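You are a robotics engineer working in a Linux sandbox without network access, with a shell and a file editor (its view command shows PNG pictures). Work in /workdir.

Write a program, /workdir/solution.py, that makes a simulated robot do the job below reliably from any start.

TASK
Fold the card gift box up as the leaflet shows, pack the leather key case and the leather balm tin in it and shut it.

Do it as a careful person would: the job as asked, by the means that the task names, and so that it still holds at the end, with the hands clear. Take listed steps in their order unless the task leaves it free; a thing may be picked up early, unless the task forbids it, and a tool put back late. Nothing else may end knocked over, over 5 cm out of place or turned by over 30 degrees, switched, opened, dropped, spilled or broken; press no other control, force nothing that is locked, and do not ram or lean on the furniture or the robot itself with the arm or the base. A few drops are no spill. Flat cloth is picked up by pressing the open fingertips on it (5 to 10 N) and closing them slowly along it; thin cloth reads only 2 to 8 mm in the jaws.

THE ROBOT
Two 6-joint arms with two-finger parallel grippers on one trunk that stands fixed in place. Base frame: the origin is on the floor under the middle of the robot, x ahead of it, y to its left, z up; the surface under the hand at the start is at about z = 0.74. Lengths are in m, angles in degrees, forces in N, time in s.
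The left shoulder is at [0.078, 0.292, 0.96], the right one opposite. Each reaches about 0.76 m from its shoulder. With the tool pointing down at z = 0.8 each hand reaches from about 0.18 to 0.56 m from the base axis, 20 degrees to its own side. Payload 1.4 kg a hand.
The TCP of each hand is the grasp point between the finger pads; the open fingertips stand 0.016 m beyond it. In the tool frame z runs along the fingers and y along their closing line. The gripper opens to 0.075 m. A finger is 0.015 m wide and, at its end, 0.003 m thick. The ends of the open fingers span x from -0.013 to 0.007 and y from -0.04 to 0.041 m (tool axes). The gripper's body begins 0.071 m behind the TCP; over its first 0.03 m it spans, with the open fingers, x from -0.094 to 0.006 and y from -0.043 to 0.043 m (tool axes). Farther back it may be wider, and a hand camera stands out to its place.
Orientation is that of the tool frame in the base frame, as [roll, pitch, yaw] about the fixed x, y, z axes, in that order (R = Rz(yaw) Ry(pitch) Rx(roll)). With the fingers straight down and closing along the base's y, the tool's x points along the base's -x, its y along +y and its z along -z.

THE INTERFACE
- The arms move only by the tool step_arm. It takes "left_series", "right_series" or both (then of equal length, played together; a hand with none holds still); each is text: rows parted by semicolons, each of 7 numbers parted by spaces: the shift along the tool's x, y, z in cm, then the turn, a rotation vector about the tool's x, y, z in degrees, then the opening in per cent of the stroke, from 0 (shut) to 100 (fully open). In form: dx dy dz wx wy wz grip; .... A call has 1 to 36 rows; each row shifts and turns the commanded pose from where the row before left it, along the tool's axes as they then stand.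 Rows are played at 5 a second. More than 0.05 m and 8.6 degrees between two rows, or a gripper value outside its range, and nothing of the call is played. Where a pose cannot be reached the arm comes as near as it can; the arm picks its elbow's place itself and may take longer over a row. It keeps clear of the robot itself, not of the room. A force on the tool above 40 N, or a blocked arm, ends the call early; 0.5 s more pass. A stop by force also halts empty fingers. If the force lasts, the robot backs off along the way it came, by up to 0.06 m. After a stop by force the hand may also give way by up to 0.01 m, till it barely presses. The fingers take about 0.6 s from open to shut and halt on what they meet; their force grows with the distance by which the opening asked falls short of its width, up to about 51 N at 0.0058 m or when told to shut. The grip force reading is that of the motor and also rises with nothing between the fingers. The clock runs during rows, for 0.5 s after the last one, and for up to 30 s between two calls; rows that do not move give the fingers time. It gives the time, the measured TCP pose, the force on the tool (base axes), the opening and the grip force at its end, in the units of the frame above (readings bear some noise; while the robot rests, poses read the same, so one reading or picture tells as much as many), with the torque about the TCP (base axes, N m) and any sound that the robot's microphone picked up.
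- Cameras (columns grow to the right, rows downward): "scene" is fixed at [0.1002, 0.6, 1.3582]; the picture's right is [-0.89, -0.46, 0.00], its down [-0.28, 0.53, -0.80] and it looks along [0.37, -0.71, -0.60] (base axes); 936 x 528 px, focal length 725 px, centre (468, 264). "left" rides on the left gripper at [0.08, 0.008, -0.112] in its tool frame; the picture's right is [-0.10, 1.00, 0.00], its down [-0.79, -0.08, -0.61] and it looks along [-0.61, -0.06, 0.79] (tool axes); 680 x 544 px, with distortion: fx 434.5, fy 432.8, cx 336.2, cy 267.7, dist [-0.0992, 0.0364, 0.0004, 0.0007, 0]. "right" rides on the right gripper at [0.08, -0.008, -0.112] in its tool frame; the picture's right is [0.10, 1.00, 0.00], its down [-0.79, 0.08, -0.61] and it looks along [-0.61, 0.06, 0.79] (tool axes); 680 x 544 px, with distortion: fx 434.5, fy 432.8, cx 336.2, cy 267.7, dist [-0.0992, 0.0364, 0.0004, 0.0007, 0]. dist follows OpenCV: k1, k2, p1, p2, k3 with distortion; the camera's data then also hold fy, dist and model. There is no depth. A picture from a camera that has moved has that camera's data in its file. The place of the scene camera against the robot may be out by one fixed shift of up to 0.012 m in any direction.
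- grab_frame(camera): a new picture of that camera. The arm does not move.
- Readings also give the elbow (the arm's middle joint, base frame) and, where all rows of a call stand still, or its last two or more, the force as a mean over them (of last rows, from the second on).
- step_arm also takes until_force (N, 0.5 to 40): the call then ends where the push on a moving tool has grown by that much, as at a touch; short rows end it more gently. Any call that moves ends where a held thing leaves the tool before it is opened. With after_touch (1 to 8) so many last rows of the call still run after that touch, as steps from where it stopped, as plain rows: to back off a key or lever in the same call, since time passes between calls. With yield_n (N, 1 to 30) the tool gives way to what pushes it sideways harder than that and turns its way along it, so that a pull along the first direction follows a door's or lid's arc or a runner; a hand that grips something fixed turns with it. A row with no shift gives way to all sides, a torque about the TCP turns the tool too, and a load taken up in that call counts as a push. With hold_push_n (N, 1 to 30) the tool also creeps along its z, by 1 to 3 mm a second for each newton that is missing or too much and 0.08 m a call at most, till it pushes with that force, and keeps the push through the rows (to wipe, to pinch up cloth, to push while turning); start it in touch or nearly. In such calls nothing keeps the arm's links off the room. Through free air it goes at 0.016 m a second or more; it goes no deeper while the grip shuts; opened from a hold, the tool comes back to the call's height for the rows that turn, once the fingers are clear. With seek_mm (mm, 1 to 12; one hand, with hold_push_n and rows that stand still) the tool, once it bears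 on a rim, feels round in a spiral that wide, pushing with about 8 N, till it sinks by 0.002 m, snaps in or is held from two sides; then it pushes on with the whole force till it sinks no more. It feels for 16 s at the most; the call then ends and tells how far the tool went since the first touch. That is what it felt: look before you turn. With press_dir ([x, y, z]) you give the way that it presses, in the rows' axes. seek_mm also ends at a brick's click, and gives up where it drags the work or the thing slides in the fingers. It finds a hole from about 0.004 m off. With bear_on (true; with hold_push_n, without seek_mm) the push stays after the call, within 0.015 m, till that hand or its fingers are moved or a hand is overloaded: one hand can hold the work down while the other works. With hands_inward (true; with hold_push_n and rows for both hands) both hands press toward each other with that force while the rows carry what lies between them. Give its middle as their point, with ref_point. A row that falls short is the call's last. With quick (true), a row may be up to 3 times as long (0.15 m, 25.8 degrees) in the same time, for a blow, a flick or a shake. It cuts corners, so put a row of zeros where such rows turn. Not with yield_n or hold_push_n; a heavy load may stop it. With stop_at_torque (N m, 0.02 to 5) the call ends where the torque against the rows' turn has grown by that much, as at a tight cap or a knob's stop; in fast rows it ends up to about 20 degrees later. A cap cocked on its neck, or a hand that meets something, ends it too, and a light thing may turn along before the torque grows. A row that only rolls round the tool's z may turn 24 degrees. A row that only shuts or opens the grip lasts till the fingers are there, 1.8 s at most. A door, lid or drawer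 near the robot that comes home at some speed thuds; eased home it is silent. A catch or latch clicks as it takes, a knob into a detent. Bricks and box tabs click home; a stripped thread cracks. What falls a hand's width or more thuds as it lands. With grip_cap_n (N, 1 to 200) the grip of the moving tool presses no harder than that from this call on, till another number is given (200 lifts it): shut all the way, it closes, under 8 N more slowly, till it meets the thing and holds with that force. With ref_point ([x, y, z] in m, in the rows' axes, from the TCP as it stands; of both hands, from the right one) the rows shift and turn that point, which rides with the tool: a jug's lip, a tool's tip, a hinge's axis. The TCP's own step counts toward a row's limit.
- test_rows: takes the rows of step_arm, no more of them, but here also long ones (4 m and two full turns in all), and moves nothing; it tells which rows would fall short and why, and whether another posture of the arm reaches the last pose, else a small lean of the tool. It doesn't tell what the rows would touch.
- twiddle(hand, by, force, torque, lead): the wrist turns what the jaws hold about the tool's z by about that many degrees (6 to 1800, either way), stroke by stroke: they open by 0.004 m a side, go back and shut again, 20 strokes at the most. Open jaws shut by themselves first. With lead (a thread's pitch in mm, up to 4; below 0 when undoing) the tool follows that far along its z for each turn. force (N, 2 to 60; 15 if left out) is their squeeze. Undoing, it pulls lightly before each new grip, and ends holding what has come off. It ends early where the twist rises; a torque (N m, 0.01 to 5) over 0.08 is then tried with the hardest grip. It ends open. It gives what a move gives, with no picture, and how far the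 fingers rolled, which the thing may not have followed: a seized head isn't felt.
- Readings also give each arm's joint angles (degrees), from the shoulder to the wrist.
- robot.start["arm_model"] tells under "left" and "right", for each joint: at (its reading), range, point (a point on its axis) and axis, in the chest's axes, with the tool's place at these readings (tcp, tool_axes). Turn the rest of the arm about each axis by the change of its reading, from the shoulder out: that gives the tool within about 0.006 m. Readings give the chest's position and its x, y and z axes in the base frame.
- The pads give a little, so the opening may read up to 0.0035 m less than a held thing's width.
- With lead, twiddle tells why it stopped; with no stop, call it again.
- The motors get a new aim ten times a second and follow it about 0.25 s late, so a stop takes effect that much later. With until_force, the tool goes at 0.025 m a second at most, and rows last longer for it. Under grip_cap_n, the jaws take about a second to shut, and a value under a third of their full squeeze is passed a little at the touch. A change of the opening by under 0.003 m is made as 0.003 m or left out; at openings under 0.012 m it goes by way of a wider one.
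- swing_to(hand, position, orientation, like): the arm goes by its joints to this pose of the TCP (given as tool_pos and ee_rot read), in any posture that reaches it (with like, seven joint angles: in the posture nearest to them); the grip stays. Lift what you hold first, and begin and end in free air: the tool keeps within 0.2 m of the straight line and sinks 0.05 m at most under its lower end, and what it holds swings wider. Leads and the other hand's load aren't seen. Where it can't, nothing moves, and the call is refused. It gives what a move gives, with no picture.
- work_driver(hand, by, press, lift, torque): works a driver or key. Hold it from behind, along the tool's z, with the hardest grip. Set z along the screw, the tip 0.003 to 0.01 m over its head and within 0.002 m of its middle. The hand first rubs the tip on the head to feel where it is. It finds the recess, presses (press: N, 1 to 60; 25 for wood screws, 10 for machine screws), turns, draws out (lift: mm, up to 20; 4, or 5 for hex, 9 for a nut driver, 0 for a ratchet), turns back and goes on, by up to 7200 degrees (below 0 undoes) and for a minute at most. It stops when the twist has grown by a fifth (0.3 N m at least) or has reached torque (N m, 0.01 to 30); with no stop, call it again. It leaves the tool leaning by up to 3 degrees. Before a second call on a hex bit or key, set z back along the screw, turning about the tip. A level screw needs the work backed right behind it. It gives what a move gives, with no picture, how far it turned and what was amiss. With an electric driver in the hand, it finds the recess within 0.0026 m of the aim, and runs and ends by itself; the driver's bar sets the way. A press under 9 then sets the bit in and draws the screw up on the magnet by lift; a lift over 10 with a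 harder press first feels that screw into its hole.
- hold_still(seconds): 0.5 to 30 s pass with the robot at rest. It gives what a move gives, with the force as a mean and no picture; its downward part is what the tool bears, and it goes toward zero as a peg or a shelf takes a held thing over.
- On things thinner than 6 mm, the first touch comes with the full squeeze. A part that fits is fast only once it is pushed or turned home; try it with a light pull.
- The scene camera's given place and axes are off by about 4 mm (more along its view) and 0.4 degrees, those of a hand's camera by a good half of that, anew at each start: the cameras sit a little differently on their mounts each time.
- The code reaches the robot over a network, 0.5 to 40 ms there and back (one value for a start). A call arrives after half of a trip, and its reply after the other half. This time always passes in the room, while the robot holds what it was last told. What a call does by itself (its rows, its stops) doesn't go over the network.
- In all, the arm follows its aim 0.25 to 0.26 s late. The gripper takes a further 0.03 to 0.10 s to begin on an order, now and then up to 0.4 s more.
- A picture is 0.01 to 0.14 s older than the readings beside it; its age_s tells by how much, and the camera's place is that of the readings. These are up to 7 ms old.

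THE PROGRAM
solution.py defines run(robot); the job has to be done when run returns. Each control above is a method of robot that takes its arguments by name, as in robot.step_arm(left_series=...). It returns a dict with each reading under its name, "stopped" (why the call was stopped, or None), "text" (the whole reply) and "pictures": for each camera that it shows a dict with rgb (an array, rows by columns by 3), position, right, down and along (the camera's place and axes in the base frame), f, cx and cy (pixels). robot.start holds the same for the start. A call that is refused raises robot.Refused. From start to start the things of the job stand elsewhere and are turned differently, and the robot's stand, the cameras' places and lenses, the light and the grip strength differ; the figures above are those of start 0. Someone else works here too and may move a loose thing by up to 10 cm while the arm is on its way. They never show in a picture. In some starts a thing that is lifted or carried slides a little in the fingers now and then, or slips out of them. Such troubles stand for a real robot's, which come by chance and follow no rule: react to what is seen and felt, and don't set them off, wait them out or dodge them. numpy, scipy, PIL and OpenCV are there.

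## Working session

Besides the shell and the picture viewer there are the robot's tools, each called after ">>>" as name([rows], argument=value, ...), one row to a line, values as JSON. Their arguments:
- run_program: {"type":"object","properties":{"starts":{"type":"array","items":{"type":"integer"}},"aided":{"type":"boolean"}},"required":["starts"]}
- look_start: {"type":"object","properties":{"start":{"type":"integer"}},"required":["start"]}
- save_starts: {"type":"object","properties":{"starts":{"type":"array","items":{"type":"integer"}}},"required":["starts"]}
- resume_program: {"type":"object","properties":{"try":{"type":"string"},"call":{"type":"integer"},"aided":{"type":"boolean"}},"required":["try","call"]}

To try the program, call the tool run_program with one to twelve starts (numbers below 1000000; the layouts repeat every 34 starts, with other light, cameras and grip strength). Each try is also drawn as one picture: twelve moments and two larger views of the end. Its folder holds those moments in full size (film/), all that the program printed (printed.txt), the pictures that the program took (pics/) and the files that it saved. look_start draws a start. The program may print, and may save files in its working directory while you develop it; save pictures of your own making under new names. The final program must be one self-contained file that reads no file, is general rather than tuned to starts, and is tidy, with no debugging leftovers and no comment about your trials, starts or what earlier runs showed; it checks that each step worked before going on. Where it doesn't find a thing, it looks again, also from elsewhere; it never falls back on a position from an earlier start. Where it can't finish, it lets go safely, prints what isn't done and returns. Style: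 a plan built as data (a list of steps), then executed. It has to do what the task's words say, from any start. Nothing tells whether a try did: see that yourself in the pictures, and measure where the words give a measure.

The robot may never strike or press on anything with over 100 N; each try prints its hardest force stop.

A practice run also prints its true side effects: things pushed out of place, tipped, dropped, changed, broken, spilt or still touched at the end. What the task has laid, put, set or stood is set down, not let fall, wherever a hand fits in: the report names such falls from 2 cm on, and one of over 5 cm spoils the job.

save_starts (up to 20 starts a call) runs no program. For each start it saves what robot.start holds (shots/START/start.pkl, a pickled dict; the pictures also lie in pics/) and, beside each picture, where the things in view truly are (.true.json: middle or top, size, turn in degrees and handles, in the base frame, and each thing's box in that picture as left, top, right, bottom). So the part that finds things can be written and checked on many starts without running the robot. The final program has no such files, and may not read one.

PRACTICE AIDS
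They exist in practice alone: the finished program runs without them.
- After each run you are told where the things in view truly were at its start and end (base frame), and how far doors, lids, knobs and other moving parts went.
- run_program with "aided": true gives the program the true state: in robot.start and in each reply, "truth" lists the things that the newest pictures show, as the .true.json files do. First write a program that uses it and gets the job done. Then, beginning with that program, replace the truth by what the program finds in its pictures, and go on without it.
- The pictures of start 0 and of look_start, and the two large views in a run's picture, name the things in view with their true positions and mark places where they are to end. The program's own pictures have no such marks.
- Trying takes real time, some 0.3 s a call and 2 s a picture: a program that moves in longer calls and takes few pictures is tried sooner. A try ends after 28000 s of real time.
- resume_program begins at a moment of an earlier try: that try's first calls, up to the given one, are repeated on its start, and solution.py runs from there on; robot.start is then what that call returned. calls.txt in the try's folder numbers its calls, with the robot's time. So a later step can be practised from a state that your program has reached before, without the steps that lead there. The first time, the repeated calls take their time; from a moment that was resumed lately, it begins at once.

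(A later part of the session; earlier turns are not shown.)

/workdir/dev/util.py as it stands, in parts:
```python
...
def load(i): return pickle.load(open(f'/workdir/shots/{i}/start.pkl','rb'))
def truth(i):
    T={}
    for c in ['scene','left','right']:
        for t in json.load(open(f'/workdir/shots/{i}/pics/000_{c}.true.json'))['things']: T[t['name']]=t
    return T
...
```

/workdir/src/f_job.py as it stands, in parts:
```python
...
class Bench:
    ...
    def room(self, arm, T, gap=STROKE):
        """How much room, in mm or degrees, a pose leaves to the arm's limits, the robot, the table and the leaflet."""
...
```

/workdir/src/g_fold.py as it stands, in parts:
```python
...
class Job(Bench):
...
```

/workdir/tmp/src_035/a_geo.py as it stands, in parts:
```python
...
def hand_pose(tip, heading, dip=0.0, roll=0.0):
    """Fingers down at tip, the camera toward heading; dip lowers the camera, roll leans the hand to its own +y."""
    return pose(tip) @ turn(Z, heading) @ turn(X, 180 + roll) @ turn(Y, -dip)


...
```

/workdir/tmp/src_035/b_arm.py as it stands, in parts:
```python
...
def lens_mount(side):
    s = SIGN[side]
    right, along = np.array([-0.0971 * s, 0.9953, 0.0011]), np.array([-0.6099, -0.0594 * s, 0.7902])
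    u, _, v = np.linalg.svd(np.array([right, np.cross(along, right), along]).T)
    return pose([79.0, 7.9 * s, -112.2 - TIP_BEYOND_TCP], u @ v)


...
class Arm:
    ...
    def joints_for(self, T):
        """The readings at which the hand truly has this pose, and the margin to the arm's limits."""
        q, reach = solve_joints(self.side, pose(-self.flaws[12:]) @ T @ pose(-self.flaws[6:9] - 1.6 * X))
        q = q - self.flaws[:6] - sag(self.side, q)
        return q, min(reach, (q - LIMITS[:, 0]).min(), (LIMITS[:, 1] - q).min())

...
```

```bash
cd /workdir; cat dev/fake.py dev/load.py dev/util.py dev/mk.sh dev/last.sh dev/col.py; ls runs runs/044* tmp shots/9 shots/9/pics; cat dev/x11.py dev/x12.py
```

```text
"""Dry run of solution.py with a kinematic stand-in for the robot: finds crashes and unreachable plans."""
import sys,os,pickle,numpy as np
os.makedirs('/tmp/fake',exist_ok=True);os.chdir('/tmp/fake')
G={};exec(compile(open('/workdir/solution.py').read(),'solution.py','exec'),G)
from scipy.spatial.transform import Rotation as Rot
class Fake:
    class Refused(Exception): pass
    def __init__(s,n):
        s.start=pickle.load(open(f'/workdir/shots/{n}/start.pkl','rb'));s.T={k:G['read_pose'](s.start,k)@G['shift'](z=-15) for k in('left','right')};s.g=dict(left=75,right=75);s.t=0
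    def reply(s):
        r=dict(text='',stopped=None,t=s.t)
        for k,T in s.T.items(): r.update({k+'_tool_pos':T[:3,3]/1000,k+'_ee_rot':Rot.from_matrix(T[:3,:3]).as_euler('xyz',degrees=True),k+'_ft_force':[0,0,0],k+'_finger_gap':max(s.g[k],2.5)/1000,k+'_grip_force':0})
        return r
    def step_arm(s,**k):
        J=G['JOB']
        for side in s.T:
            if side+'_series' in k:
                rows=k[side+'_series'].split(';');assert len(rows)<=36
                s.g[side]=float(rows[-1].split()[6])*.75;a=J.rig.arms[side];s.T[side]=G['link_poses'](side,a.goal)[-1]@G['shift'](z=-15)
        s.t+=len(rows)*.2+.5;return s.reply()
    def hold_still(s,seconds): s.t+=seconds;return s.reply()
    def grab_frame(s,camera): return dict(s.reply(),pictures=s.start['pictures'])
Dev=G['Dev']
def look(self,arm,creases=None,**k): self.rig.robot.calls+=1;return G['Fit'](self.box,None,1.0,None)
Dev.look=look;G['true_box']=lambda spy:G['JOB'].box
play=G['Rig'].play
def checked(self,*ways,**o):
    J=G['JOB'];n=max(len(w.aims) for w in ways);worst=(99,);near=(99,)
    for i in range(n):
        P={a.side:a.aim for a in self.arms.values()};P.update({w.arm.side:w.aims[min(i,len(w.aims)-1)] for w in ways if w.aims})
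        for w in ways: worst=min(worst,(round(J.room(w.arm,P[w.arm.side].pose,P[w.arm.side].gap)),w.arm.side,i,n))
        if np.linalg.norm((P['left'].pose-P['right'].pose)[:3,3])<400: near=min(near,(round(G['between_arms'](P['left'].pose,P['right'].pose)),i,n))
    if worst[0]<3 or near[0]<0: G['log']('   !!',self.robot.calls,sys._getframe(1).f_code.co_name,worst,near)
    return play(self,*ways,**o)
G['Rig'].play=checked
G['run'](Fake(int(sys.argv[1])))
print(''.join(l for l in open('log.txt') if len(sys.argv)>2 or 'tip[' not in l))
import pickle,json,glob,os,sys,time
for _f in sorted(glob.glob('/workdir/src/[a-y]_*.py')): exec(compile(open(_f).read(),_f,'exec'))
np.set_printoptions(precision=2, suppress=True, linewidth=170)
def loadpic(base):
    p=json.load(open(base+'.json')); p['rgb']=cv2.imread(base+'.png')[:,:,::-1].copy(); return p
def overlay(view,box,camera=None,im=None):
    im=view.rgb[...,::-1].copy() if im is None else im
    im[(view.hidden>0)&(cv2.erode(view.hidden,np.ones((3,3),np.uint8))==0)]=(255,0,255)
    e=visible_edges(view,box,view.camera if camera is None else camera)
    for p,b in zip(e.pixels,e.bare): cv2.circle(im,tuple(int(round(v*16)) for v in p),14,(0,255,0) if b else (255,80,0),-1,cv2.LINE_AA,4)
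    return im
import pickle,json,numpy as np,cv2
def load(i): return pickle.load(open(f'/workdir/shots/{i}/start.pkl','rb'))
def truth(i):
    T={}
    for c in ['scene','left','right']:
        for t in json.load(open(f'/workdir/shots/{i}/pics/000_{c}.true.json'))['things']: T[t['name']]=t
    return T
def loadpic(base):
    p=json.load(open(base+'.json')); p['rgb']=cv2.imread(base+'.png')[:,:,::-1].copy(); return p
def proj(p,X):
    X=np.asarray(X,float)-np.array(p['position'])
    x=X@np.array(p['right']);y=X@np.array(p['down']);z=X@np.array(p['along'])
    x=x/z;y=y/z
    if 'dist' in p:
        k1,k2,p1,p2,k3=p['dist'];r=x*x+y*y;s=1+k1*r+k2*r*r+k3*r**3
        x,y=x*s+2*p1*x*y+p2*(r+2*x*x),y*s+p1*(r+2*y*y)+2*p2*x*y
    return np.stack([p['f']*x+p['cx'],p.get('fy',p['f'])*y+p['cy']],-1)
#!/bin/bash
cd /workdir; cat src/[a-y]_*.py src/z_dev.py "$@" > solution.py; python3 -m py_compile solution.py
#!/bin/bash
cd /workdir; date; d=$(ls -dt runs/* | head -1); echo $d; cat $d/log.txt | sed "$1"; tail -1 $d/calls.txt
from k import *
exec(open('/workdir/dev/box0.py').read())
from scipy.spatial import cKDTree, ConvexHull
def hull_pts(V,step):
    V=np.array(V,float);H=ConvexHull(V);P=[]
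    for t in H.simplices:
        a,b,c=V[t];n=int(np.ceil(max(np.linalg.norm(b-a),np.linalg.norm(c-a),np.linalg.norm(c-b))/step))
        P+=[a+(b-a)*i/n+(c-a)*j/n for i in range(n+1) for j in range(n+1-i)]
    P=np.array(P);_,i=np.unique(np.round(P/(step*.7)),axis=0,return_index=True)
    return np.vstack([P[i],V[H.vertices]])
def cub(x,y,z): return [(a,b,c) for a in x for b in y for c in z]
def cyl(a,b,r):
    a,b=np.array(a,float),np.array(b,float);d=(b-a)/np.linalg.norm(b-a);u=np.cross(d,[.3,.5,.8]);u/=np.linalg.norm(u);v=np.cross(d,u)
    return [p+r*(np.cos(t)*u+np.sin(t)*v) for p in(a,b) for t in np.arange(0,6.28,.7854)]
FING_V=[(x,y,z) for x0,x1,t,z in((-5,5,2.3,15),(-9,6,2.6,12),(-30,6,6.3,-12),(-75,6,22,-55),(-94,6,22,-71)) for x in(x0,x1) for y in(0,t)]
FING=hull_pts(FING_V,7)/1000
PARTS={s:[cub((-94,6),(-43,43),(-101,-71)),cyl((-44,0,-101),(-44,0,-200),31),cub((0,85),(8*SIGN[s]-9,8*SIGN[s]+9),(-128,-112)),cub((68,100),(8*SIGN[s]-15,8*SIGN[s]+15),(-134,-100))] for s in SIGN}
HAND={s:np.vstack([hull_pts(p,12) for p in PARTS[s]])/1000 for s in SIGN}
LINKS={1:cyl((0,0,0),(0,0,264),45),2:cyl((-45,0,10),(-60,0,245),38),3:cub((-32,32),(-38,38),(-30,60)),4:cyl((-45,0,0),(45,0,0),32)}
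LINKP={k:hull_pts(v,20)/1000 for k,v in LINKS.items()}
def xf(T,P): return P@T[:3,:3].T+T[:3,3]
def cloud(s,T,gap):
    q,sp=ik(s,T);F=frames(s,q);f=FING+[0,gap/2,0]
    return dict(fing=xf(T,np.vstack([f,f*[1,-1,1]])),hand=xf(T,HAND[s]),arm=np.vstack([xf(F[k],LINKP[k]) for k in(2,3,4)]),q=q,spare=sp)
def box_dist(P,lo,hi): return np.linalg.norm(np.maximum(np.maximum(np.array(lo)-P,P-hi),0),axis=1).min()
def plate(c): return box_dist(np.vstack([c['fing'],c['hand'],c['arm']]),[-.1,-.47,.85],[.13,.47,.895])
def leaflet(c,xl):
    P=np.vstack([c['fing'],c['hand'],c['arm']]);h=np.clip((P[:,0]-xl)*.5+(P[:,2]-.74)*.866,0,.3)
    d=np.hypot(P[:,0]-xl-h*.5,P[:,2]-.74-h*.866);inside=((P[:,0]-xl)*.866-(P[:,2]-.74)*.5>0)&(h<.3)
    return np.where(inside,-d,d).min()
def arms_dist(a,b): return cKDTree(np.vstack([a['fing'],a['hand'],a['arm']])).query(np.vstack([b['fing'],b['hand'],b['arm']]))[0].min()
PANP={n:hull_pts([(x,y,z) for x,y in v[3] for z in(-1.5,1.5)],5)/1000 for n,v in PANELS.items()}
def box_cloud(B,ang,skip=()):
    T=panel_poses(B,ang);return np.vstack([xf(T[n],PANP[n]) for n in T if n not in skip])
def draw(name,B,ang,hands,views=((200,50),(180,89),(270,10)),centre=None,scale=900):
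    polys=[];T=panel_poses(B,ang)
    def solid(V,col):
        V=np.array(V);H=ConvexHull(V)
        for t,e in zip(H.simplices,H.equations): polys.append((V[t],np.array(col)*(0.55+0.45*abs(e[:3]@[.3,.5,.8]))))
    for n in T: solid(xf(T[n],np.array([(x,y,z) for x,y in PANELS[n][3] for z in(-1.5,1.5)])/1000),(150,200,230))
    for s,(U,gap) in hands.items():
        col=(230,140,90) if s=='left' else (90,200,110);F=frames(s,ik(s,U)[0]);f=np.array(FING_V)/1000+[0,gap/2,0]
        for V in[f,f*[1,-1,1]]+[np.array(p)/1000 for p in PARTS[s]]: solid(xf(U,V),col)
        for k,V in LINKS.items(): solid(xf(F[k],np.array(V)/1000),np.array(col)*.7)
    solid(cub((-.1,.13),(-.47,.47),(.85,.895)),(120,120,120))
    c=B[:3,3]+[0,0,.05] if centre is None else centre;out=[]
    for az,el in views:
        d=Rz(az)@Ry(-el)@[1,0,0];r=Rz(az)@[0,1,0];u=np.cross(d,r);im=np.full((520,520,3),40,np.uint8);zb=np.full((520,520),-9.)
        for V,col in polys:
            p=np.c_[(V-c)@r,-(V-c)@u]*scale+260;z=(V-c)@d
            lo=np.clip(p.min(0).astype(int),0,519);hi=np.clip(p.max(0).astype(int)+2,0,520)
            if (hi<=lo).any(): continue
            A=np.c_[p,np.ones(3)]
            if abs(np.linalg.det(A))<1e-3: continue
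            m=np.zeros((hi[1]-lo[1],hi[0]-lo[0]),np.uint8);cv2.fillConvexPoly(m,np.round(p-lo).astype(np.int32),1)
            k=np.linalg.solve(A,z);Z=np.clip(k[0]*np.arange(lo[0],hi[0])[None]+k[1]*np.arange(lo[1],hi[1])[:,None]+k[2],z.min(),z.max())
            sl=np.s_[lo[1]:hi[1],lo[0]:hi[0]];ok=(m>0)&(Z>zb[sl]);zb[sl][ok]=Z[ok];im[sl][ok]=col
        out.append(im)
    im=np.hstack(out)
    if name: cv2.imwrite(name,im)
    return im
def Bof(x,y,yaw): return T_of([x,y,.7415],Rz(yaw))
def crease_tool(B,h,o,along,phi,beta,sg,point,at=(0,0,.015)):
    """tool rolled by phi about the crease; point=(out,up) mm from the crease"""
    o=np.array([*o,0.]);t=np.array([o[1],-o[0],0]);R0=np.array([np.cross(sg*o,[0,0,-1]),sg*o,[0,0,-1]]).T
    R=Rot.from_rotvec(t*np.radians(phi)).as_matrix()@R0@Ry(-beta)
    p=(np.array([*h,0])+t*along+o*point[0]+[0,0,point[1]])/1000
    return B@T_of(p-R@at,R)
runs:
003_start7
004_start14
004_start7
004_start8
005_start7
006_start7
007_start7
008_start18
009_start18
010_start18
011_start18
012_start18
013_start18
014_start7
015_start18
016_start18
017_start18
018_start18
019_start9
020_start9
021_start9
022_start9
023_start9
024_start9
025_start9
026_start9
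027_start9
028_start9
029_start9
030_start9
031_start9
032_start9
033_start9
034_start9
035_start9
036_start9
037_start9
038_start9
039_start9
040_start9
041_start9
042_start9
043_start9
044_start9

runs/044_start9:
calls.txt
film
film.png
log.txt
pics
printed.txt
solution.py
state_311.pkl
state_320.pkl
state_324.pkl
views

shots/9:
pics
start.pkl

shots/9/pics:
000_left.json
000_left.png
000_left.true.json
000_right.json
000_right.png
000_right.true.json
000_scene.json
000_scene.png
000_scene.true.json

tmp:
a.png
b.png
body.pkl
c.py
c2.py
c3.py
c4.py
c5.py
c6.py
c7.py
f.py
fit.pkl
k.py
leaf.png
leaf.py
mean.npy
ov.py
ov0.png
ov1.png
ov2.png
p.py
r2.py
reach.py
rect.py
src_035
t.py
t2.py
z.png
def pack(j,name,spot):
    arm=j.left;start=j.things[name]
    at=lambda place,heading,dip,lift=0:hand_pose(place[:3,3]+(5+5*sin(abs(dip))+lift)*Z,heading,dip)
    goal=j.box.place@shift(*spot,CARD/2);yb=yaw_of(j.box.place)
    if name=='key case': opts=[(yaw_of(start)+a,yb+b,d) for d in(0,10,-10) for a in(0,180) for b in(90,270)]
    else: opts=[(a,yb+b,d) for d in(0,10,-10) for a in(180,150,210,120,240) for b in(0,90,270)]
    o=j.choose(arm,opts,lambda o:[at(start,o[0],o[2]),at(goal,o[1],o[2]),at(goal,o[1],o[2],70)])
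    j.rig.play(j.travel(arm,at(start,o[0],o[2],35),STROKE));j.rig.settle(arm,within=1.5)
    j.rig.play(Way(arm).to(at(start,o[0],o[2]),step=10).to(gap=0,rows=6),grip_cap_n=20);note('took',arm)
    j.rig.play(Way(arm).by(70*Z,step=20).swing(at(goal,o[1],o[2],70)));j.rig.settle(arm,within=1.5);j.view(arm)
    j.rig.play(Way(arm).to(at(goal,o[1],o[2],5),step=15).to(at(goal,o[1],o[2]),push=-2*Z,rows=3).wait(1));note('down',arm)
    j.rig.play(Way(arm).to(gap=arm.gap+10,push=0*Z,rows=4).by(85*Z,step=20),grip_cap_n=SQUEEZE);j.view(arm);note('up',arm)
    T=j.rig.robot.truth['leather '+name];log(name,carry(inv(j.box.place),np.array(T['centre'])*1000),T['yaw'])
def shutting(box,how,back,lid,off=0.0):
    """upper finger on the lid, lower one on the back wall"""
    fr=box.crease('back');P=box.bent({'back':back,'lid':lid}).panels()
    low=carry(inv(fr)@P['back'],(0,np.interp(lid,(0,90),(104,104)),-CARD/2-off))
    return low
def experiment(robot):
    j=begin(robot,'038_start9',296);L,R=j.left,j.right;j.true_things()
    hl=j.choose(L,ways_across((0,10,-10,20)),lambda how:[over_front(j.box,how),over_front(j.box,how,0,40)])
    hr=j.choose(R,ways_across((0,10,-10,20)),lambda how:[on_lid(j.box,how,a) for a in(40,90,150,180)]+[on_lid(j.box,how,40,20)@shift(z=-100)]);j.hl,j.hr=hl,hr
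    j.rig.play(j.travel(L,over_front(j.box,hl,0,10),0),j.travel(R,on_lid(j.box,hr,40,20)@shift(z=-100),0));j.rig.settle(L)
    j.rig.play(Way(L).to(over_front(j.box,hl),rows=2).to(push=-16*Z,rows=3),Way(R).to(on_lid(j.box,hr,40,20)));note('pinned',L,R);save('pinned')
    a0=40
    for a1 in(60,80,95,110,125,140,150):
        w=Way(R)
        for a in steps(a0,a1,7): w.add(on_lid(j.box,hr,a))
        j.rig.play(w.wait(1));j.view(L);note('swung%d'%a1,R);a0=a1
    save('swung')
def experiment(robot):
    j=begin(robot,'040_start9',299);L,R=j.left,j.right;hl,hr=j.hl,j.hr
    nrm=lambda a:j.box.bent({'back':90,'lid':a-90}).panels()['lid'][:3,2]
    horn=lambda inward,up:at_crease(j.box.crease('front'),hl,-25,-4.5-inward,FOLD_TOP[2]+up)
    nrm=lambda a:j.box.bent({'back':min(a,90),'lid':max(a-90,0)}).panels()['lid'][:3,2]
    hr=(*hr[:2],15);w=Way(R).to(on_lid(j.box,hr,40,12))
    for a in steps(40,148,7): w.add(on_lid(j.box,hr,a),push=np.interp(a,(40,90,150),(0,2,4.5))*nrm(a))
    j.rig.play(w.wait(1));note('swung',L,R);save('swung')
    j.rig.play(Way(L).to(push=0*Z,rows=3).to(horn(0,6),rows=2).wait(1));note('unpinned',L,R)
    j.rig.play(Way(L).to(horn(10,4),rows=3).wait(1));j.view(L);note('horn',L,R)
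    a0=148
    for a1 in(156,161,166):
        w=Way(R)
        for a in steps(a0,a1,3): w.add(on_lid(j.box,hr,a),push=4.5*nrm(a))
        j.rig.play(w.wait(1));j.view(L);note('swung%d'%a1,L,R);a0=a1
    j.rig.play(Way(L).to(horn(-15,10),rows=2).to(L.aim.pose@shift(y=0,z=-50)@pose((0,0,0)),rows=2).by(-60*j.box.place[:3,1]));j.view(L);note('away',L,R);save('tucked')
    for a1,f in((172,5),(176,6),(180,8),(180,12),(180,18)):
        j.rig.play(Way(R).to(on_lid(j.box,hr,a1),push=f*nrm(a1),rows=3).wait(2));note('press%d %d'%(a1,f),R)
    j.rig.rest(3);save('pressed')
    j.rig.play(Way(R).to(push=0*Z,rows=4).by(60*Z,step=10));note('off',R);j.view(L);note('off',R)
    j.rig.rest(10);j.view(L);note('later',R)
```

View /workdir/start0/pics/000_scene.png

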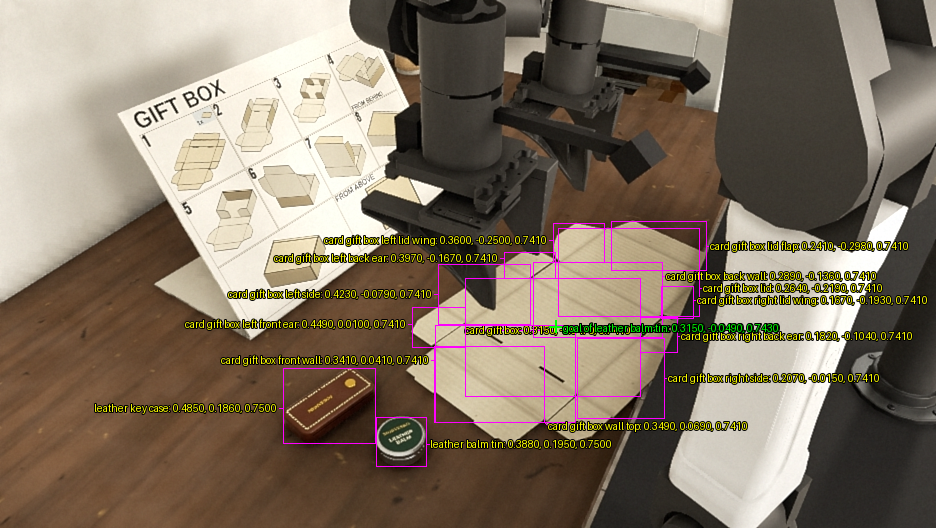

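View /workdir/runs/044_start9/film.png

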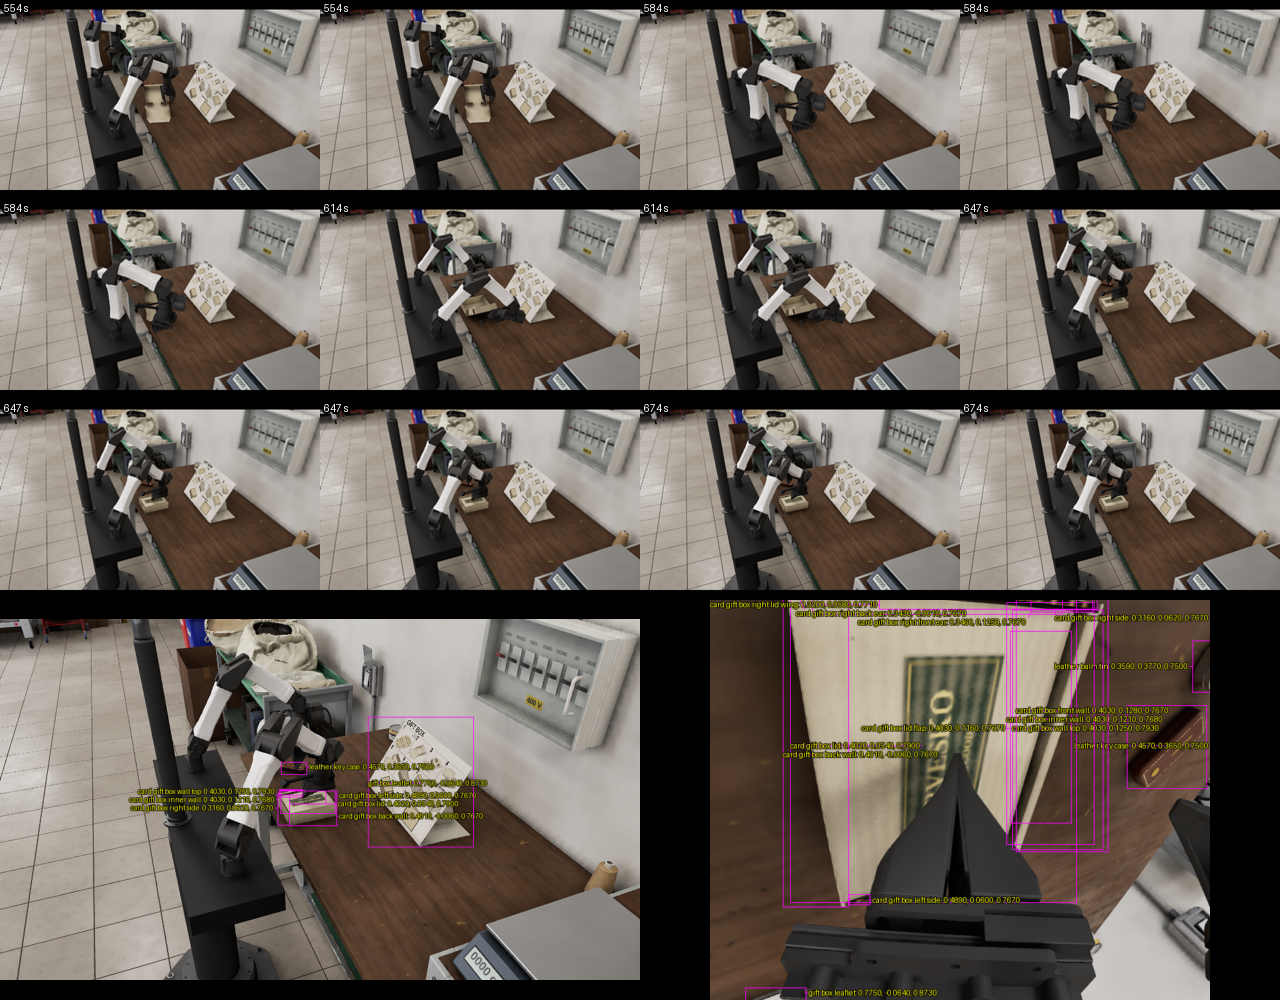

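```bash
cd /workdir; python3 - <<'E'
import cv2,numpy as np
ims=[cv2.resize(cv2.imread(f'shots/{i}/pics/000_scene.png'),(468,264),interpolation=cv2.INTER_AREA) for i in range(34)]
for i,im in enumerate(ims): cv2.putText(im,str(i),(5,20),0,.7,(0,255,255),2)
ims+=[ims[0]*0]*2
cv2.imwrite('tmp/a.png',np.vstack([np.hstack(ims[k:k+4]) for k in range(0,20,4)]))
cv2.imwrite('tmp/b.png',np.vstack([np.hstack(ims[k:k+4]) for k in range(20,36,4)]))
E
cat runs/044_start9/printed.txt | head -30; cat runs/019_start9/solution.py | tail -22; cat runs/019_start9/log.txt | head -20; head -c 1500 shots/9/pics/000_scene.true.json
```

```text
            setattr(JOB,k,v)
        spy.calls=d['calls'];spy.truth=d['truth']|spy.truth
        if not hasattr(spy,'fresh'): spy.fresh={}
    return JOB
def run(robot):
    try: experiment(robot)
    except Exception: log(traceback.format_exc())
PLACE_SPREAD=np.array([.05,.05,.02])
def experiment(robot):
    j=begin(robot);spy=j.rig.robot;L,R=j.left,j.right
    j.box=true_box(spy);j.leaflet_x=j.box.place[0,3]+200
    j.park(L,R);j.rig.picture('scene');j.box=true_box(spy);j.calibrate();log(j.calibration_miss,L.flaws,R.flaws,L.lens,R.lens);save('cal')
    j.slide(box_at(400,-20,150),{L:(0,-40),R:(0,160)});note('slid',L,R)
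    j.park(L);how=j.crease_grip(R,'side+',146)
    j.rig.play(j.travel(R,at_crease(j.box.crease('side+'),how,0,15,70),STROKE).wait(1));j.look(R);save('slid')
    for name in('side+','side-'):
        how=j.crease_grip(R,name,146)
        j.rig.play(j.travel(R,at_crease(j.box.crease(name),how,0,15,70),STROKE).wait(1));j.look(R)
        j.prise(R,name,how)
        j.rig.play(Way(R).to(at_crease(j.box.crease(name),how,0,15,70),STROKE).wait(1));j.look(R,{name:20});save('prised')
        if j.box.angles[name]<20: return
        j.overbend(R,name,how,88);j.look(R,{name:15});save(name)
1.1643790839957846 [ 0.3 -0.1 -0.7  4.8  0.9  1.7 -0.1 -0.1 -0.5  0.2 -0.   0.  16.2  4.6 -3.9] [-0.4 -0.3 -0.5  1.6 -0.4  2.4  0.5  0.3 -0.5  0.1  0.  -0.2  4.  -0.9 -1.7] [ 0.9 -1.2  0.3] [ 0.2  0.6 -2.2]
SAVED cal 37 t=70
   chose l [142.  12.] room 53
   chose r [-156.    0.] room 76
   TEXT 38 left hand out of reach, approached as far as the arm can: row 20 (row 20: the arm would meet the other arm; short by 0.016 m and 2.0 degrees)
  42 slid l tip[ 40.7 -42.9 128.7] aim[ 35.5 -37.3  32.5] F[-8.6  0.6  0.2] g0.0 r tip[ 14.7 160.5  32.4] aim[ 15.4 161.7  31.5] F[-0.3 -0.1 -0.8] g0.0 | 427.0 -36.4 144.2  
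   TEXT 43 left hand out of reach, approached as far as the arm can: row 19 (row 19: joint 4 at its end (1 is at the shoulder); short by 0.013 m and 2.0 degrees)
   chose r [180  10   0] room 16
  45 look r 0.01 397.7 -23.2 151.0  | true 427.0 -36.4 144.2 
SAVED slid 45 t=90
   chose r [180  10   0] room 16
  47 look r 0.99 425.0 -35.8 144.3  | true 427.0 -36.4 144.2 
  53 pinched r tip[106.1   2.9  -0.5] aim[103.1  -0.    1. ] F[ 3.6 -1.2 21.8] g68.3 | 425.0 -35.2 144.2  
  54 prised r tip[98.   2.7 14.8] aim[107.6  -0.6  20.8] F[ 0.8 -1.6 20.3] g47.2 | 429.0 -38.8 144.2 s+=20 
  57 look r 1.00 425.8 -38.0 144.3 s+=21 | true 427.4 -38.0 144.5 s+=20
SAVED prised 57 t=107
  59 gripped r tip[96.4  5.1 33.4] aim[101.9   2.7   8.4] F[ 1.   3.1 15.9] g4.3 | 440.0 -47.0 143.0 s+=81 
  60 bent r tip[64.7  5.3 21.9] aim[77.1  2.  18.5] F[1.3 6.  8.4] g3.1 | 439.0 -46.2 143.1 s+=137 fe+=-3 be+=-3 
  62 released r tip[88.1  3.7 86.2] aim[88.9  4.1 84.9] F[-0.5  5.2 -1.7] g39.8 | 429.0 -34.8 144.2 s+=81 fe+=-1 be+=-1 
  63 look r 0.90 427.6 -34.6 144.2 s+=83 | true 429.0 -34.8 144.2 s+=81
{"time_s": 0.0, "things": [{"name": "card gift box", "centre": [0.448, -0.058, 0.741], "size": [0.173, 0.133, 0.003], "yaw": 148.0, "tilt": 0, "foot_top_z": [0.74, 0.743], "box": [443, 283, 523, 319]}, {"name": "leather key case", "centre": [0.567, 0.209, 0.75], "size": [0.1, 0.048, 0.02], "yaw": -21.0, "tilt": 0, "foot_top_z": [0.74, 0.76], "box": [469, 230, 490, 244]}, {"name": "card gift box inside", "top": [0.447, -0.059, 0.743], "size": [0.146, 0.096], "yaw": 148.0}, {"name": "leather balm tin", "centre": [0.443, 0.249, 0.75], "size": [0.052, 0.052, 0.021], "yaw": -82.0, "tilt": 0, "foot_top_z": [0.74, 0.761], "box": [429, 230, 449, 246]}, {"name": "card gift box lid flap", "centre": [0.311,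 -0.28, 0.741], "handles": [[0.303, -0.292, 0.741]], "moves": "turns", "axis": [-0.85, 0.53, 0.0], "pivot": [0.322, -0.263, 0.741], "now": 0.0, "shut_open": [90.0, 0.0], "box": [430, 364, 502, 387]}, {"name": "card gift box left lid wing", "centre": [0.438, -0.266, 0.741], "handles": [[0.446, -0.285, 0.741]], "moves": "turns", "axis": [-0.53, -0.85, 0.0], "pivot": [0.424, -0.254, 0.741], "now": 0.0, "shut_open": [90.0, 0.0], "box": [506, 338, 530, 372]}, {"name": "card gift box lid", "centre": [0.354, -0.21, 0.741], "moves": "turns", "axis": [-0.85, 0.53, 0.0], "pivot": [0.386, -0.158, 0.741], "now": -0.0, "shut_open": [90.0, 0.0], "box": [427, 329, 513, 374]}, {"name": "card gift box right lid wing", "centre": [0.267, -0.16, 0.741], "handles": [[0.247, -0.162, 0.741]], "moves": "turn
```

View /workdir/tmp/a.png

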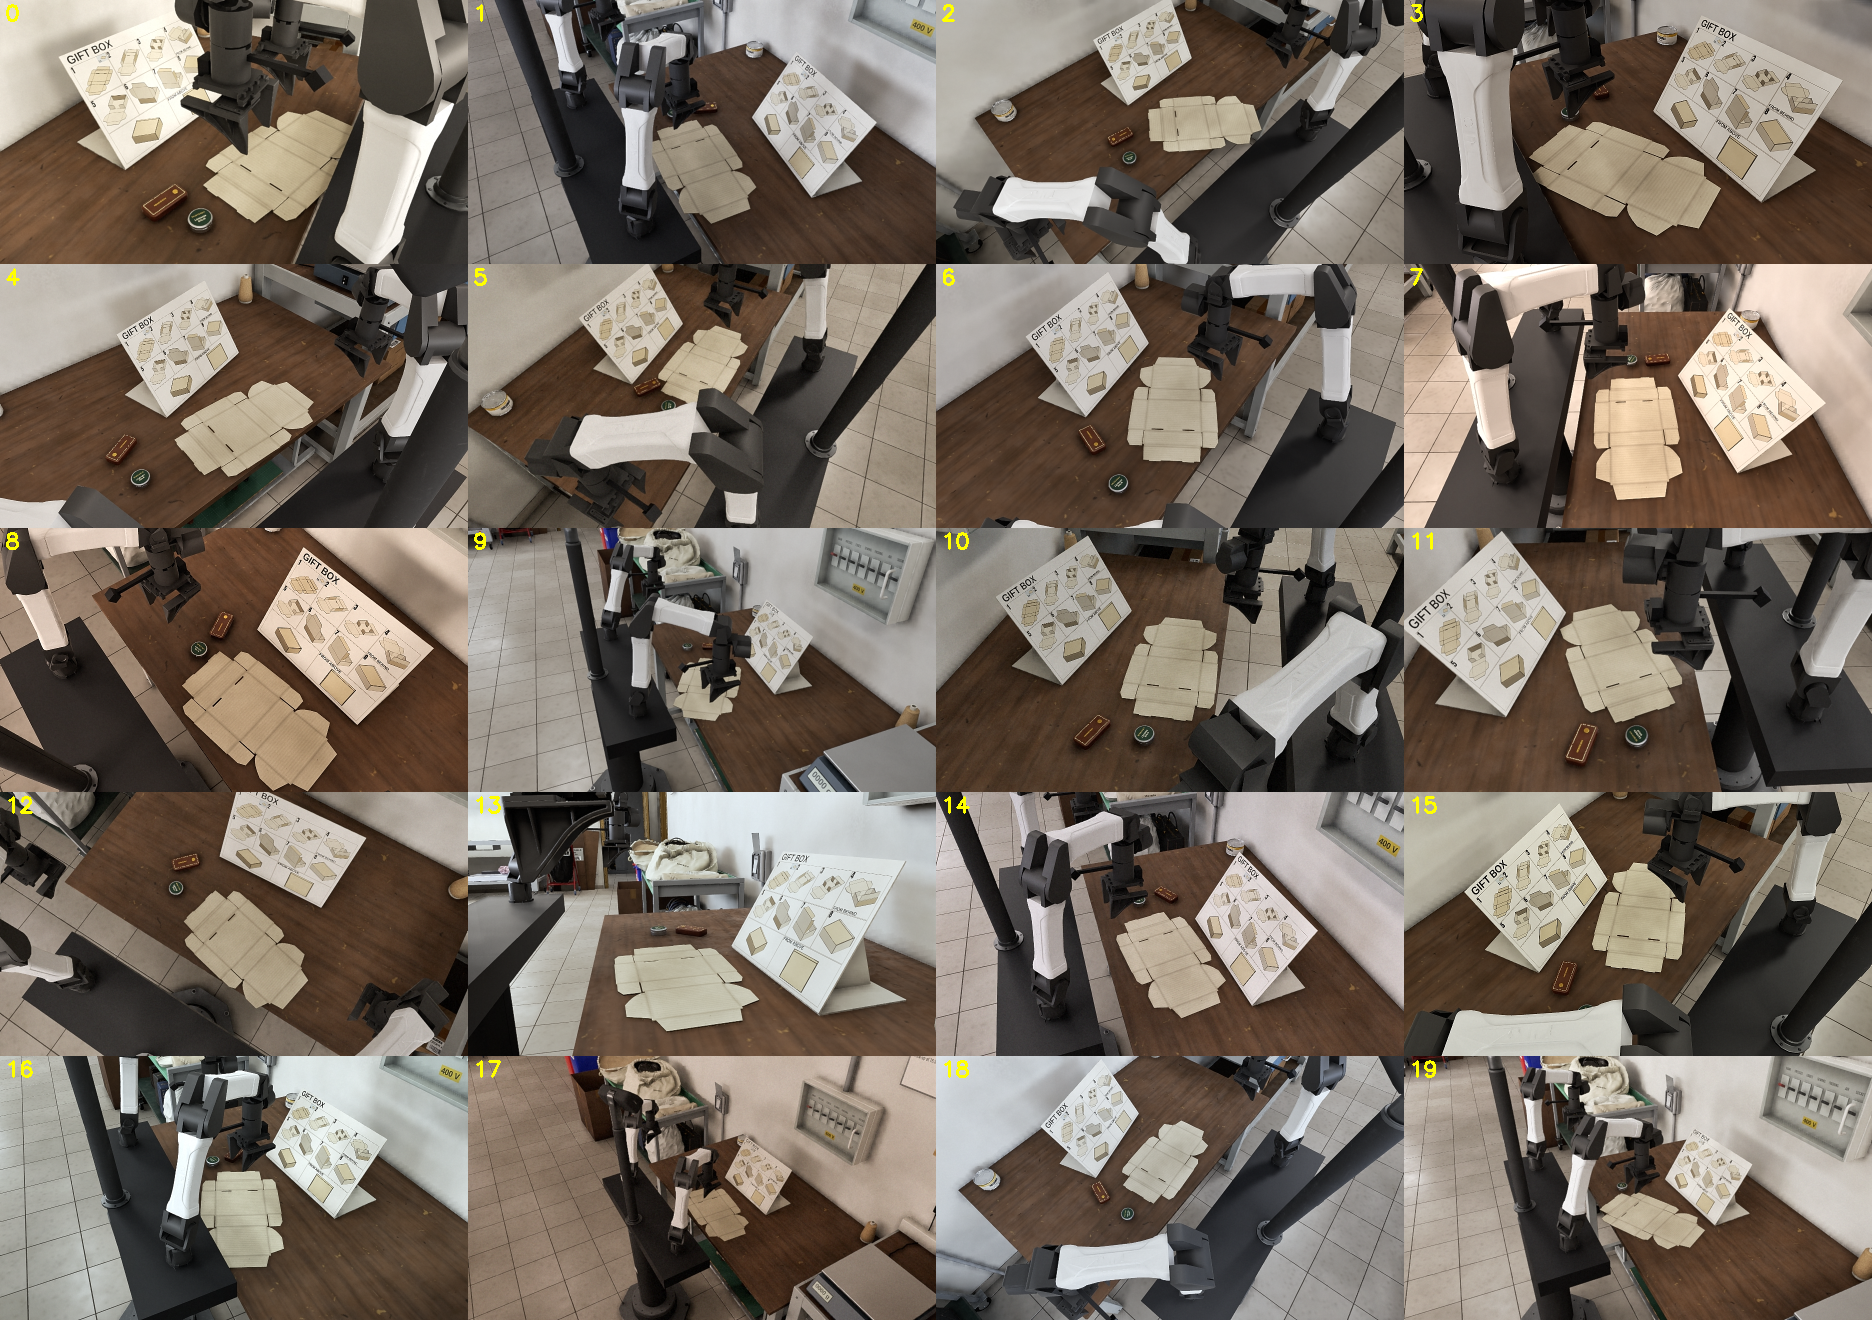

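View /workdir/tmp/b.png

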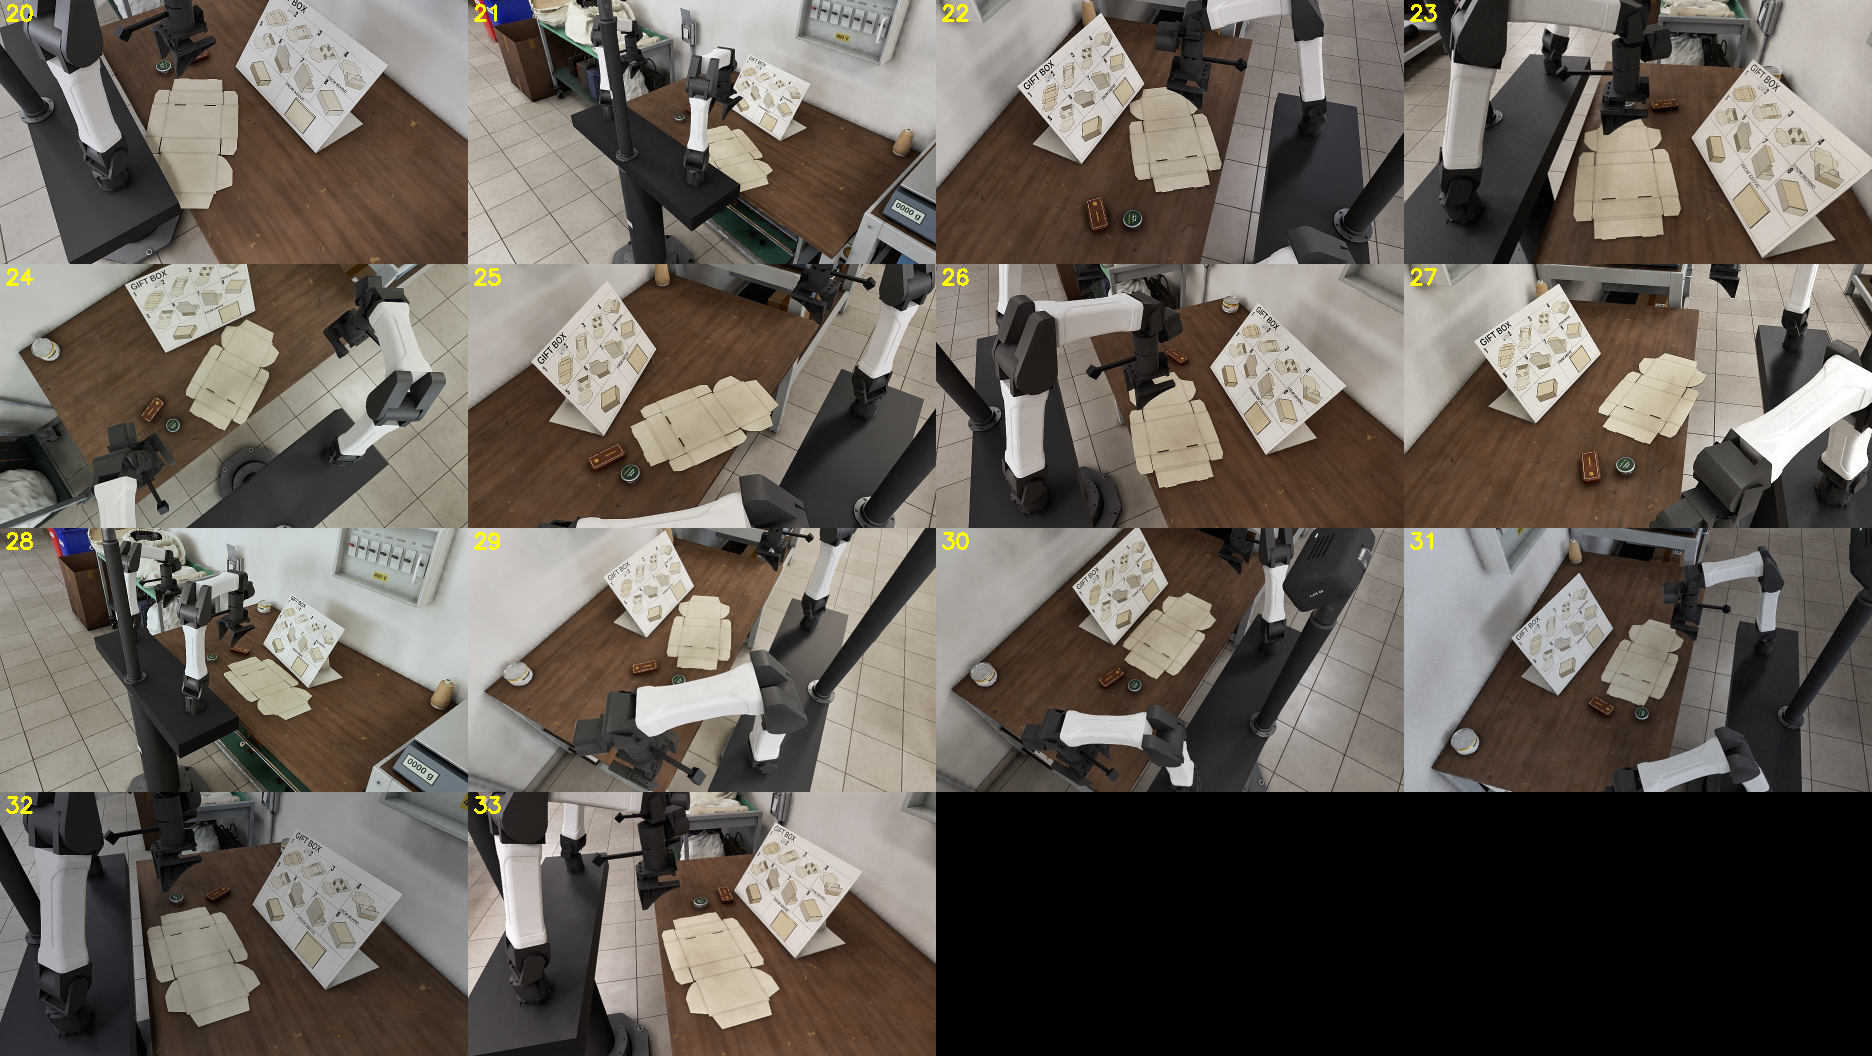

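```bash
cd /workdir; cat > tmp/t.py <<'E'
exec(open('/workdir/dev/load.py').read())
sys.path.insert(0,'/workdir/dev');import util
class Rb: pass
for i in range(34):
    T=util.truth(i);s=util.load(i);l=T.get('gift box leaflet',{});b=T['card gift box']
    print(i,'box',b['centre'][:2],b['yaw'],'leaf',l.get('centre'),l.get('yaw'),'L',s['left_tool_pos'],'R',s['right_tool_pos'],[ (n,t['centre'][:2]) for n,t in T.items() if not n.startswith(('card','leather','gift'))])
r=Rb();r.start=s;j=Job(r);j.leaflet_x=540
for p in (((260,150,1060),180,0),((300,150,1050),180,-14),((300,250,1050),180,12),((420,200,1040),110,0),((330,330,1030),200,0)):
    T=hand_pose(*p);C=T@lens_mount('left');print(p,j.room(j.left,T),C[:3,3],C[:3,2],j.left.joints_for(T))
E
python3 tmp/t.py
```

```text
0 box [0.315, -0.047] 164.0 leaf None None L [0.2733, 0.1917, 1.0213] R [0.309, -0.1188, 0.9526] []
1 box [0.355, -0.043] 174.0 leaf None None L [0.2331, 0.4927, 1.0047] R [0.2685, -0.0509, 0.9524] []
2 box [0.433, -0.108] 141.0 leaf None None L [0.3254, 0.5256, 0.9532] R [0.2628, -0.4606, 0.9738] []
3 box [0.349, -0.044] -152.0 leaf None None L [0.3419, 0.2472, 0.9981] R [0.2662, -0.0577, 0.9537] []
4 box [0.479, -0.181] 177.0 leaf None None L [0.2689, 0.452, 0.9941] R [0.2552, -0.4721, 0.9774] []
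5 box [0.455, -0.19] -179.0 leaf None None L [0.2907, 0.4145, 0.9528] R [0.3747, -0.2956, 0.953] []
6 box [0.493, -0.204] -149.0 leaf None None L [0.2895, 0.4227, 0.9516] R [0.3663, -0.2711, 0.9534] []
7 box [0.377, -0.043] -177.0 leaf None None L [0.2333, 0.4919, 0.9895] R [0.2621, -0.0736, 1.0139] []
8 box [0.407, -0.038] -170.0 leaf None None L [0.3294, 0.2158, 0.9927] R [0.3524, -0.4851, 0.9504] []
9 box [0.448, -0.058] 148.0 leaf None None L [0.2991, 0.5553, 0.9539] R [0.2783, -0.436, 0.9816] []
10 box [0.483, 0.036] -177.0 leaf None None L [0.2616, 0.5853, 0.9544] R [0.2687, -0.0477, 0.952] []
11 box [0.439, 0.047] -161.0 leaf None None L [0.2987, 0.2557, 0.998] R [0.2703, -0.0396, 0.952] []
12 box [0.437, -0.006] 168.0 leaf None None L [0.2221, 0.5074, 0.9984] R [0.3707, -0.4578, 0.9508] []
13 box [0.479, -0.077] -177.0 leaf None None L [0.3059, 0.5511, 0.9536] R [0.2761, -0.4422, 1.0197] []
14 box [0.431, -0.07] -174.0 leaf None None L [0.2487, 0.4784, 0.9772] R [0.2535, -0.1025, 1.014] []
15 box [0.46, -0.148] -153.0 leaf None None L [0.2594, 0.4689, 0.9986] R [0.3037, -0.1369, 1.0014] []
16 box [0.35, -0.06] 157.0 leaf None None L [0.3236, 0.2274, 0.9522] R [0.3221, -0.0895, 0.9526] []
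17 box [0.435, -0.008] 175.0 leaf None None L [0.2765, 0.5757, 0.9541] R [0.3192, -0.0883, 0.9533] []
18 box [0.475, -0.043] -175.0 leaf None None L [0.2406, 0.4867, 0.9986] R [0.2817, -0.4352, 0.9905] []
19 box [0.429, -0.101] -150.0 leaf None None L [0.2636, 0.4633, 0.9821] R [0.3577, -0.1657, 0.9522] []
20 box [0.326, -0.162] 147.0 leaf None None L [0.3618, 0.4725, 0.9519] R [0.2889, -0.1673, 1.0043] []
21 box [0.39, -0.143] 158.0 leaf None None L [0.2672, 0.4615, 0.9523] R [0.2903, -0.1656, 0.9893] []
22 box [0.458, -0.222] -155.0 leaf None None L [0.2823, 0.4344, 0.9503] R [0.3794, -0.2477, 0.9521] []
23 box [0.363, -0.088] 9.0 leaf None None L [0.2903, 0.5655, 0.9532] R [0.3224, -0.0837, 0.9535] []
24 box [0.5, -0.179] -156.0 leaf None None L [0.3601, 0.1633, 0.9527] R [0.3109, -0.5405, 0.9528] []
25 box [0.49, -0.078] 150.0 leaf None None L [0.2578, 0.4705, 0.982] R [0.2665, -0.4542, 1.0136] []
26 box [0.467, -0.198] -12.0 leaf None None L [0.3511, 0.4877, 0.952] R [0.3574, -0.1679, 0.9533] []
27 box [0.52, -0.066] 163.0 leaf None None L [0.3051, 0.551, 0.9525] R [0.2758, -0.4419, 0.9856] []
28 box [0.472, -0.182] 174.0 leaf None None L [0.2865, 0.4269, 0.9507] R [0.2728, -0.1922, 1.0212] []
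29 box [0.47, -0.132] -159.0 leaf None None L [0.2619, 0.4588, 0.9818] R [0.2595, -0.4627, 0.9885] []
30 box [0.457, -0.19] 178.0 leaf None None L [0.2793, 0.4332, 0.9917] R [0.2976, -0.5567, 0.953] []
31 box [0.534, -0.169] 173.0 leaf None None L [0.3554, 0.482, 0.9524] R [0.3302, -0.2162, 0.9776] []
32 box [0.344, -0.029] -177.0 leaf None None L [0.3234, 0.2282, 1.014] R [0.271, -0.0394, 0.9988] []
33 box [0.495, -0.111] -174.0 leaf None None L [0.351, 0.1785, 0.9524] R [0.3132, -0.1128, 0.9524] []
((260, 150, 1060), 180, 0) -9.98315272643866 [ 181.   157.9 1187.2] [ 0.61 -0.06 -0.79] (array([31.42,  7.02, 74.63, 97.98, 90.  , 31.42]), np.float64(-9.98315272643866))
((300, 150, 1050), 180, -14) -22.98140700183251 [ 254.12  157.9  1192.53] [ 0.4  -0.06 -0.91] (array([ 24.57,  27.34,  54.22, 110.98,  84.23,  23.93]), np.float64(-22.98140700183251))
((300, 250, 1050), 180, 12) 7.61233393376628 [ 196.28  257.9  1158.  ] [ 0.76 -0.06 -0.65] (array([11.45, -4.62, 88.11, 84.19, 92.37, 11.21]), np.float64(3.80616696688314))
((420, 200, 1040), 110, 0) -19.140232550330097 [ 400.4   276.94 1167.2 ] [ 0.15 -0.59 -0.79] (array([ 20.81,  38.35,  33.97, 107.14,  90.  , -49.19]), np.float64(-19.140232550330097))
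((330, 330, 1030), 200, 0) -3.561023241617292 [ 253.06  310.4  1157.2 ] [ 0.59  0.15 -0.79] (array([-8.29, 11.24, 76.78, 91.56, 90.  , 11.71]), np.float64(-3.561023241617292))
```

```bash
cd /workdir; cat > tmp/t.py <<'E'
exec(open('/workdir/dev/load.py').read())
sys.path.insert(0,'/workdir/dev');import util
class Rb: pass
r=Rb();r.start=util.load(0);j=Job(r);j.leaflet_x=540
for p in (((300,330,1000),190,8),((300,330,1000),180,5),((300,150,1000),180,5),((320,150,1010),180,8),((400,170,980),100,0),((400,170,990),100,10),((390,130,990),100,10),((390,230,990),100,5),((380,50,980),100,5),((400,300,980),260,0)):
    T=hand_pose(*p);C=T@lens_mount('left');print(p,j.room(j.left,T),C[:3,3],C[:3,2],j.left.joints_for(T))
E
python3 tmp/t.py
```

```text
((300, 330, 1000), 190, 8) 23.493613203483477 [ 204.15  321.12 1114.97] [ 0.71  0.06 -0.7 ] (array([-7.34, -4.18, 99.45, 76.25, 90.37,  2.63]), np.float64(11.746806601741739))
((300, 330, 1000), 180, 5) 17.993796248481033 [ 210.21  337.9  1119.83] [ 0.68 -0.06 -0.73] (array([-6.35, -1.33, 96.91, 79.  , 89.45, -6.33]), np.float64(8.996898124240516))
((300, 150, 1000), 180, 5) 15.80319389974369 [ 210.21  157.9  1119.83] [ 0.68 -0.06 -0.73] (array([29.1 ,  6.96, 88.09, 80.1 , 92.43, 29.01]), np.float64(7.901596949871845))
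((320, 150, 1010), 180, 8) 15.738023535435701 [ 224.07  157.9  1124.97] [ 0.71 -0.06 -0.7 ] (array([28.19,  8.62, 83.64, 80.13, 93.77, 27.96]), np.float64(7.869011767717851))
((400, 170, 980), 100, 0) 5.105743234144427 [ 394.06  249.17 1107.2 ] [ 0.05 -0.61 -0.79] (array([ 26.68,  26.73,  67.3 ,  85.45,  90.  , -53.32]), np.float64(2.5528716170722134))
((400, 170, 990), 100, 10) 14.480124104469041 [ 390.43  269.74 1101.55] [ 0.07 -0.74 -0.67] (array([ 22.69,  20.88,  72.32,  80.76,  81.6 , -56.91]), np.float64(7.240062052234521))
((390, 130, 990), 100, 10) 14.834718206026935 [ 380.43  229.74 1101.55] [ 0.07 -0.74 -0.67] (array([ 28.86,  22.71,  69.77,  80.58,  82.23, -50.72]), np.float64(7.417359103013467))
((390, 230, 990), 100, 5) 11.664027202467565 [ 382.19  319.79 1109.83] [ 0.06 -0.68 -0.73] (array([ 16.47,  16.61,  78.49,  82.17,  85.53, -63.44]), np.float64(5.832013601233783))
((380, 50, 980), 100, 5) -0.20729323071336125 [ 372.19  139.79 1099.83] [ 0.06 -0.68 -0.73] (array([ 40.64,  37.11,  50.17,  88.21,  86.83, -39.25]), np.float64(-0.20729323071336125))
((400, 300, 980), 260, 0) 12.775590400748513 [ 378.5   223.57 1107.2 ] [ 0.16  0.59 -0.79] (array([-7.34, 17.22, 80.7 , 81.61, 90.  , 72.66]), np.float64(6.387795200374256))
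```

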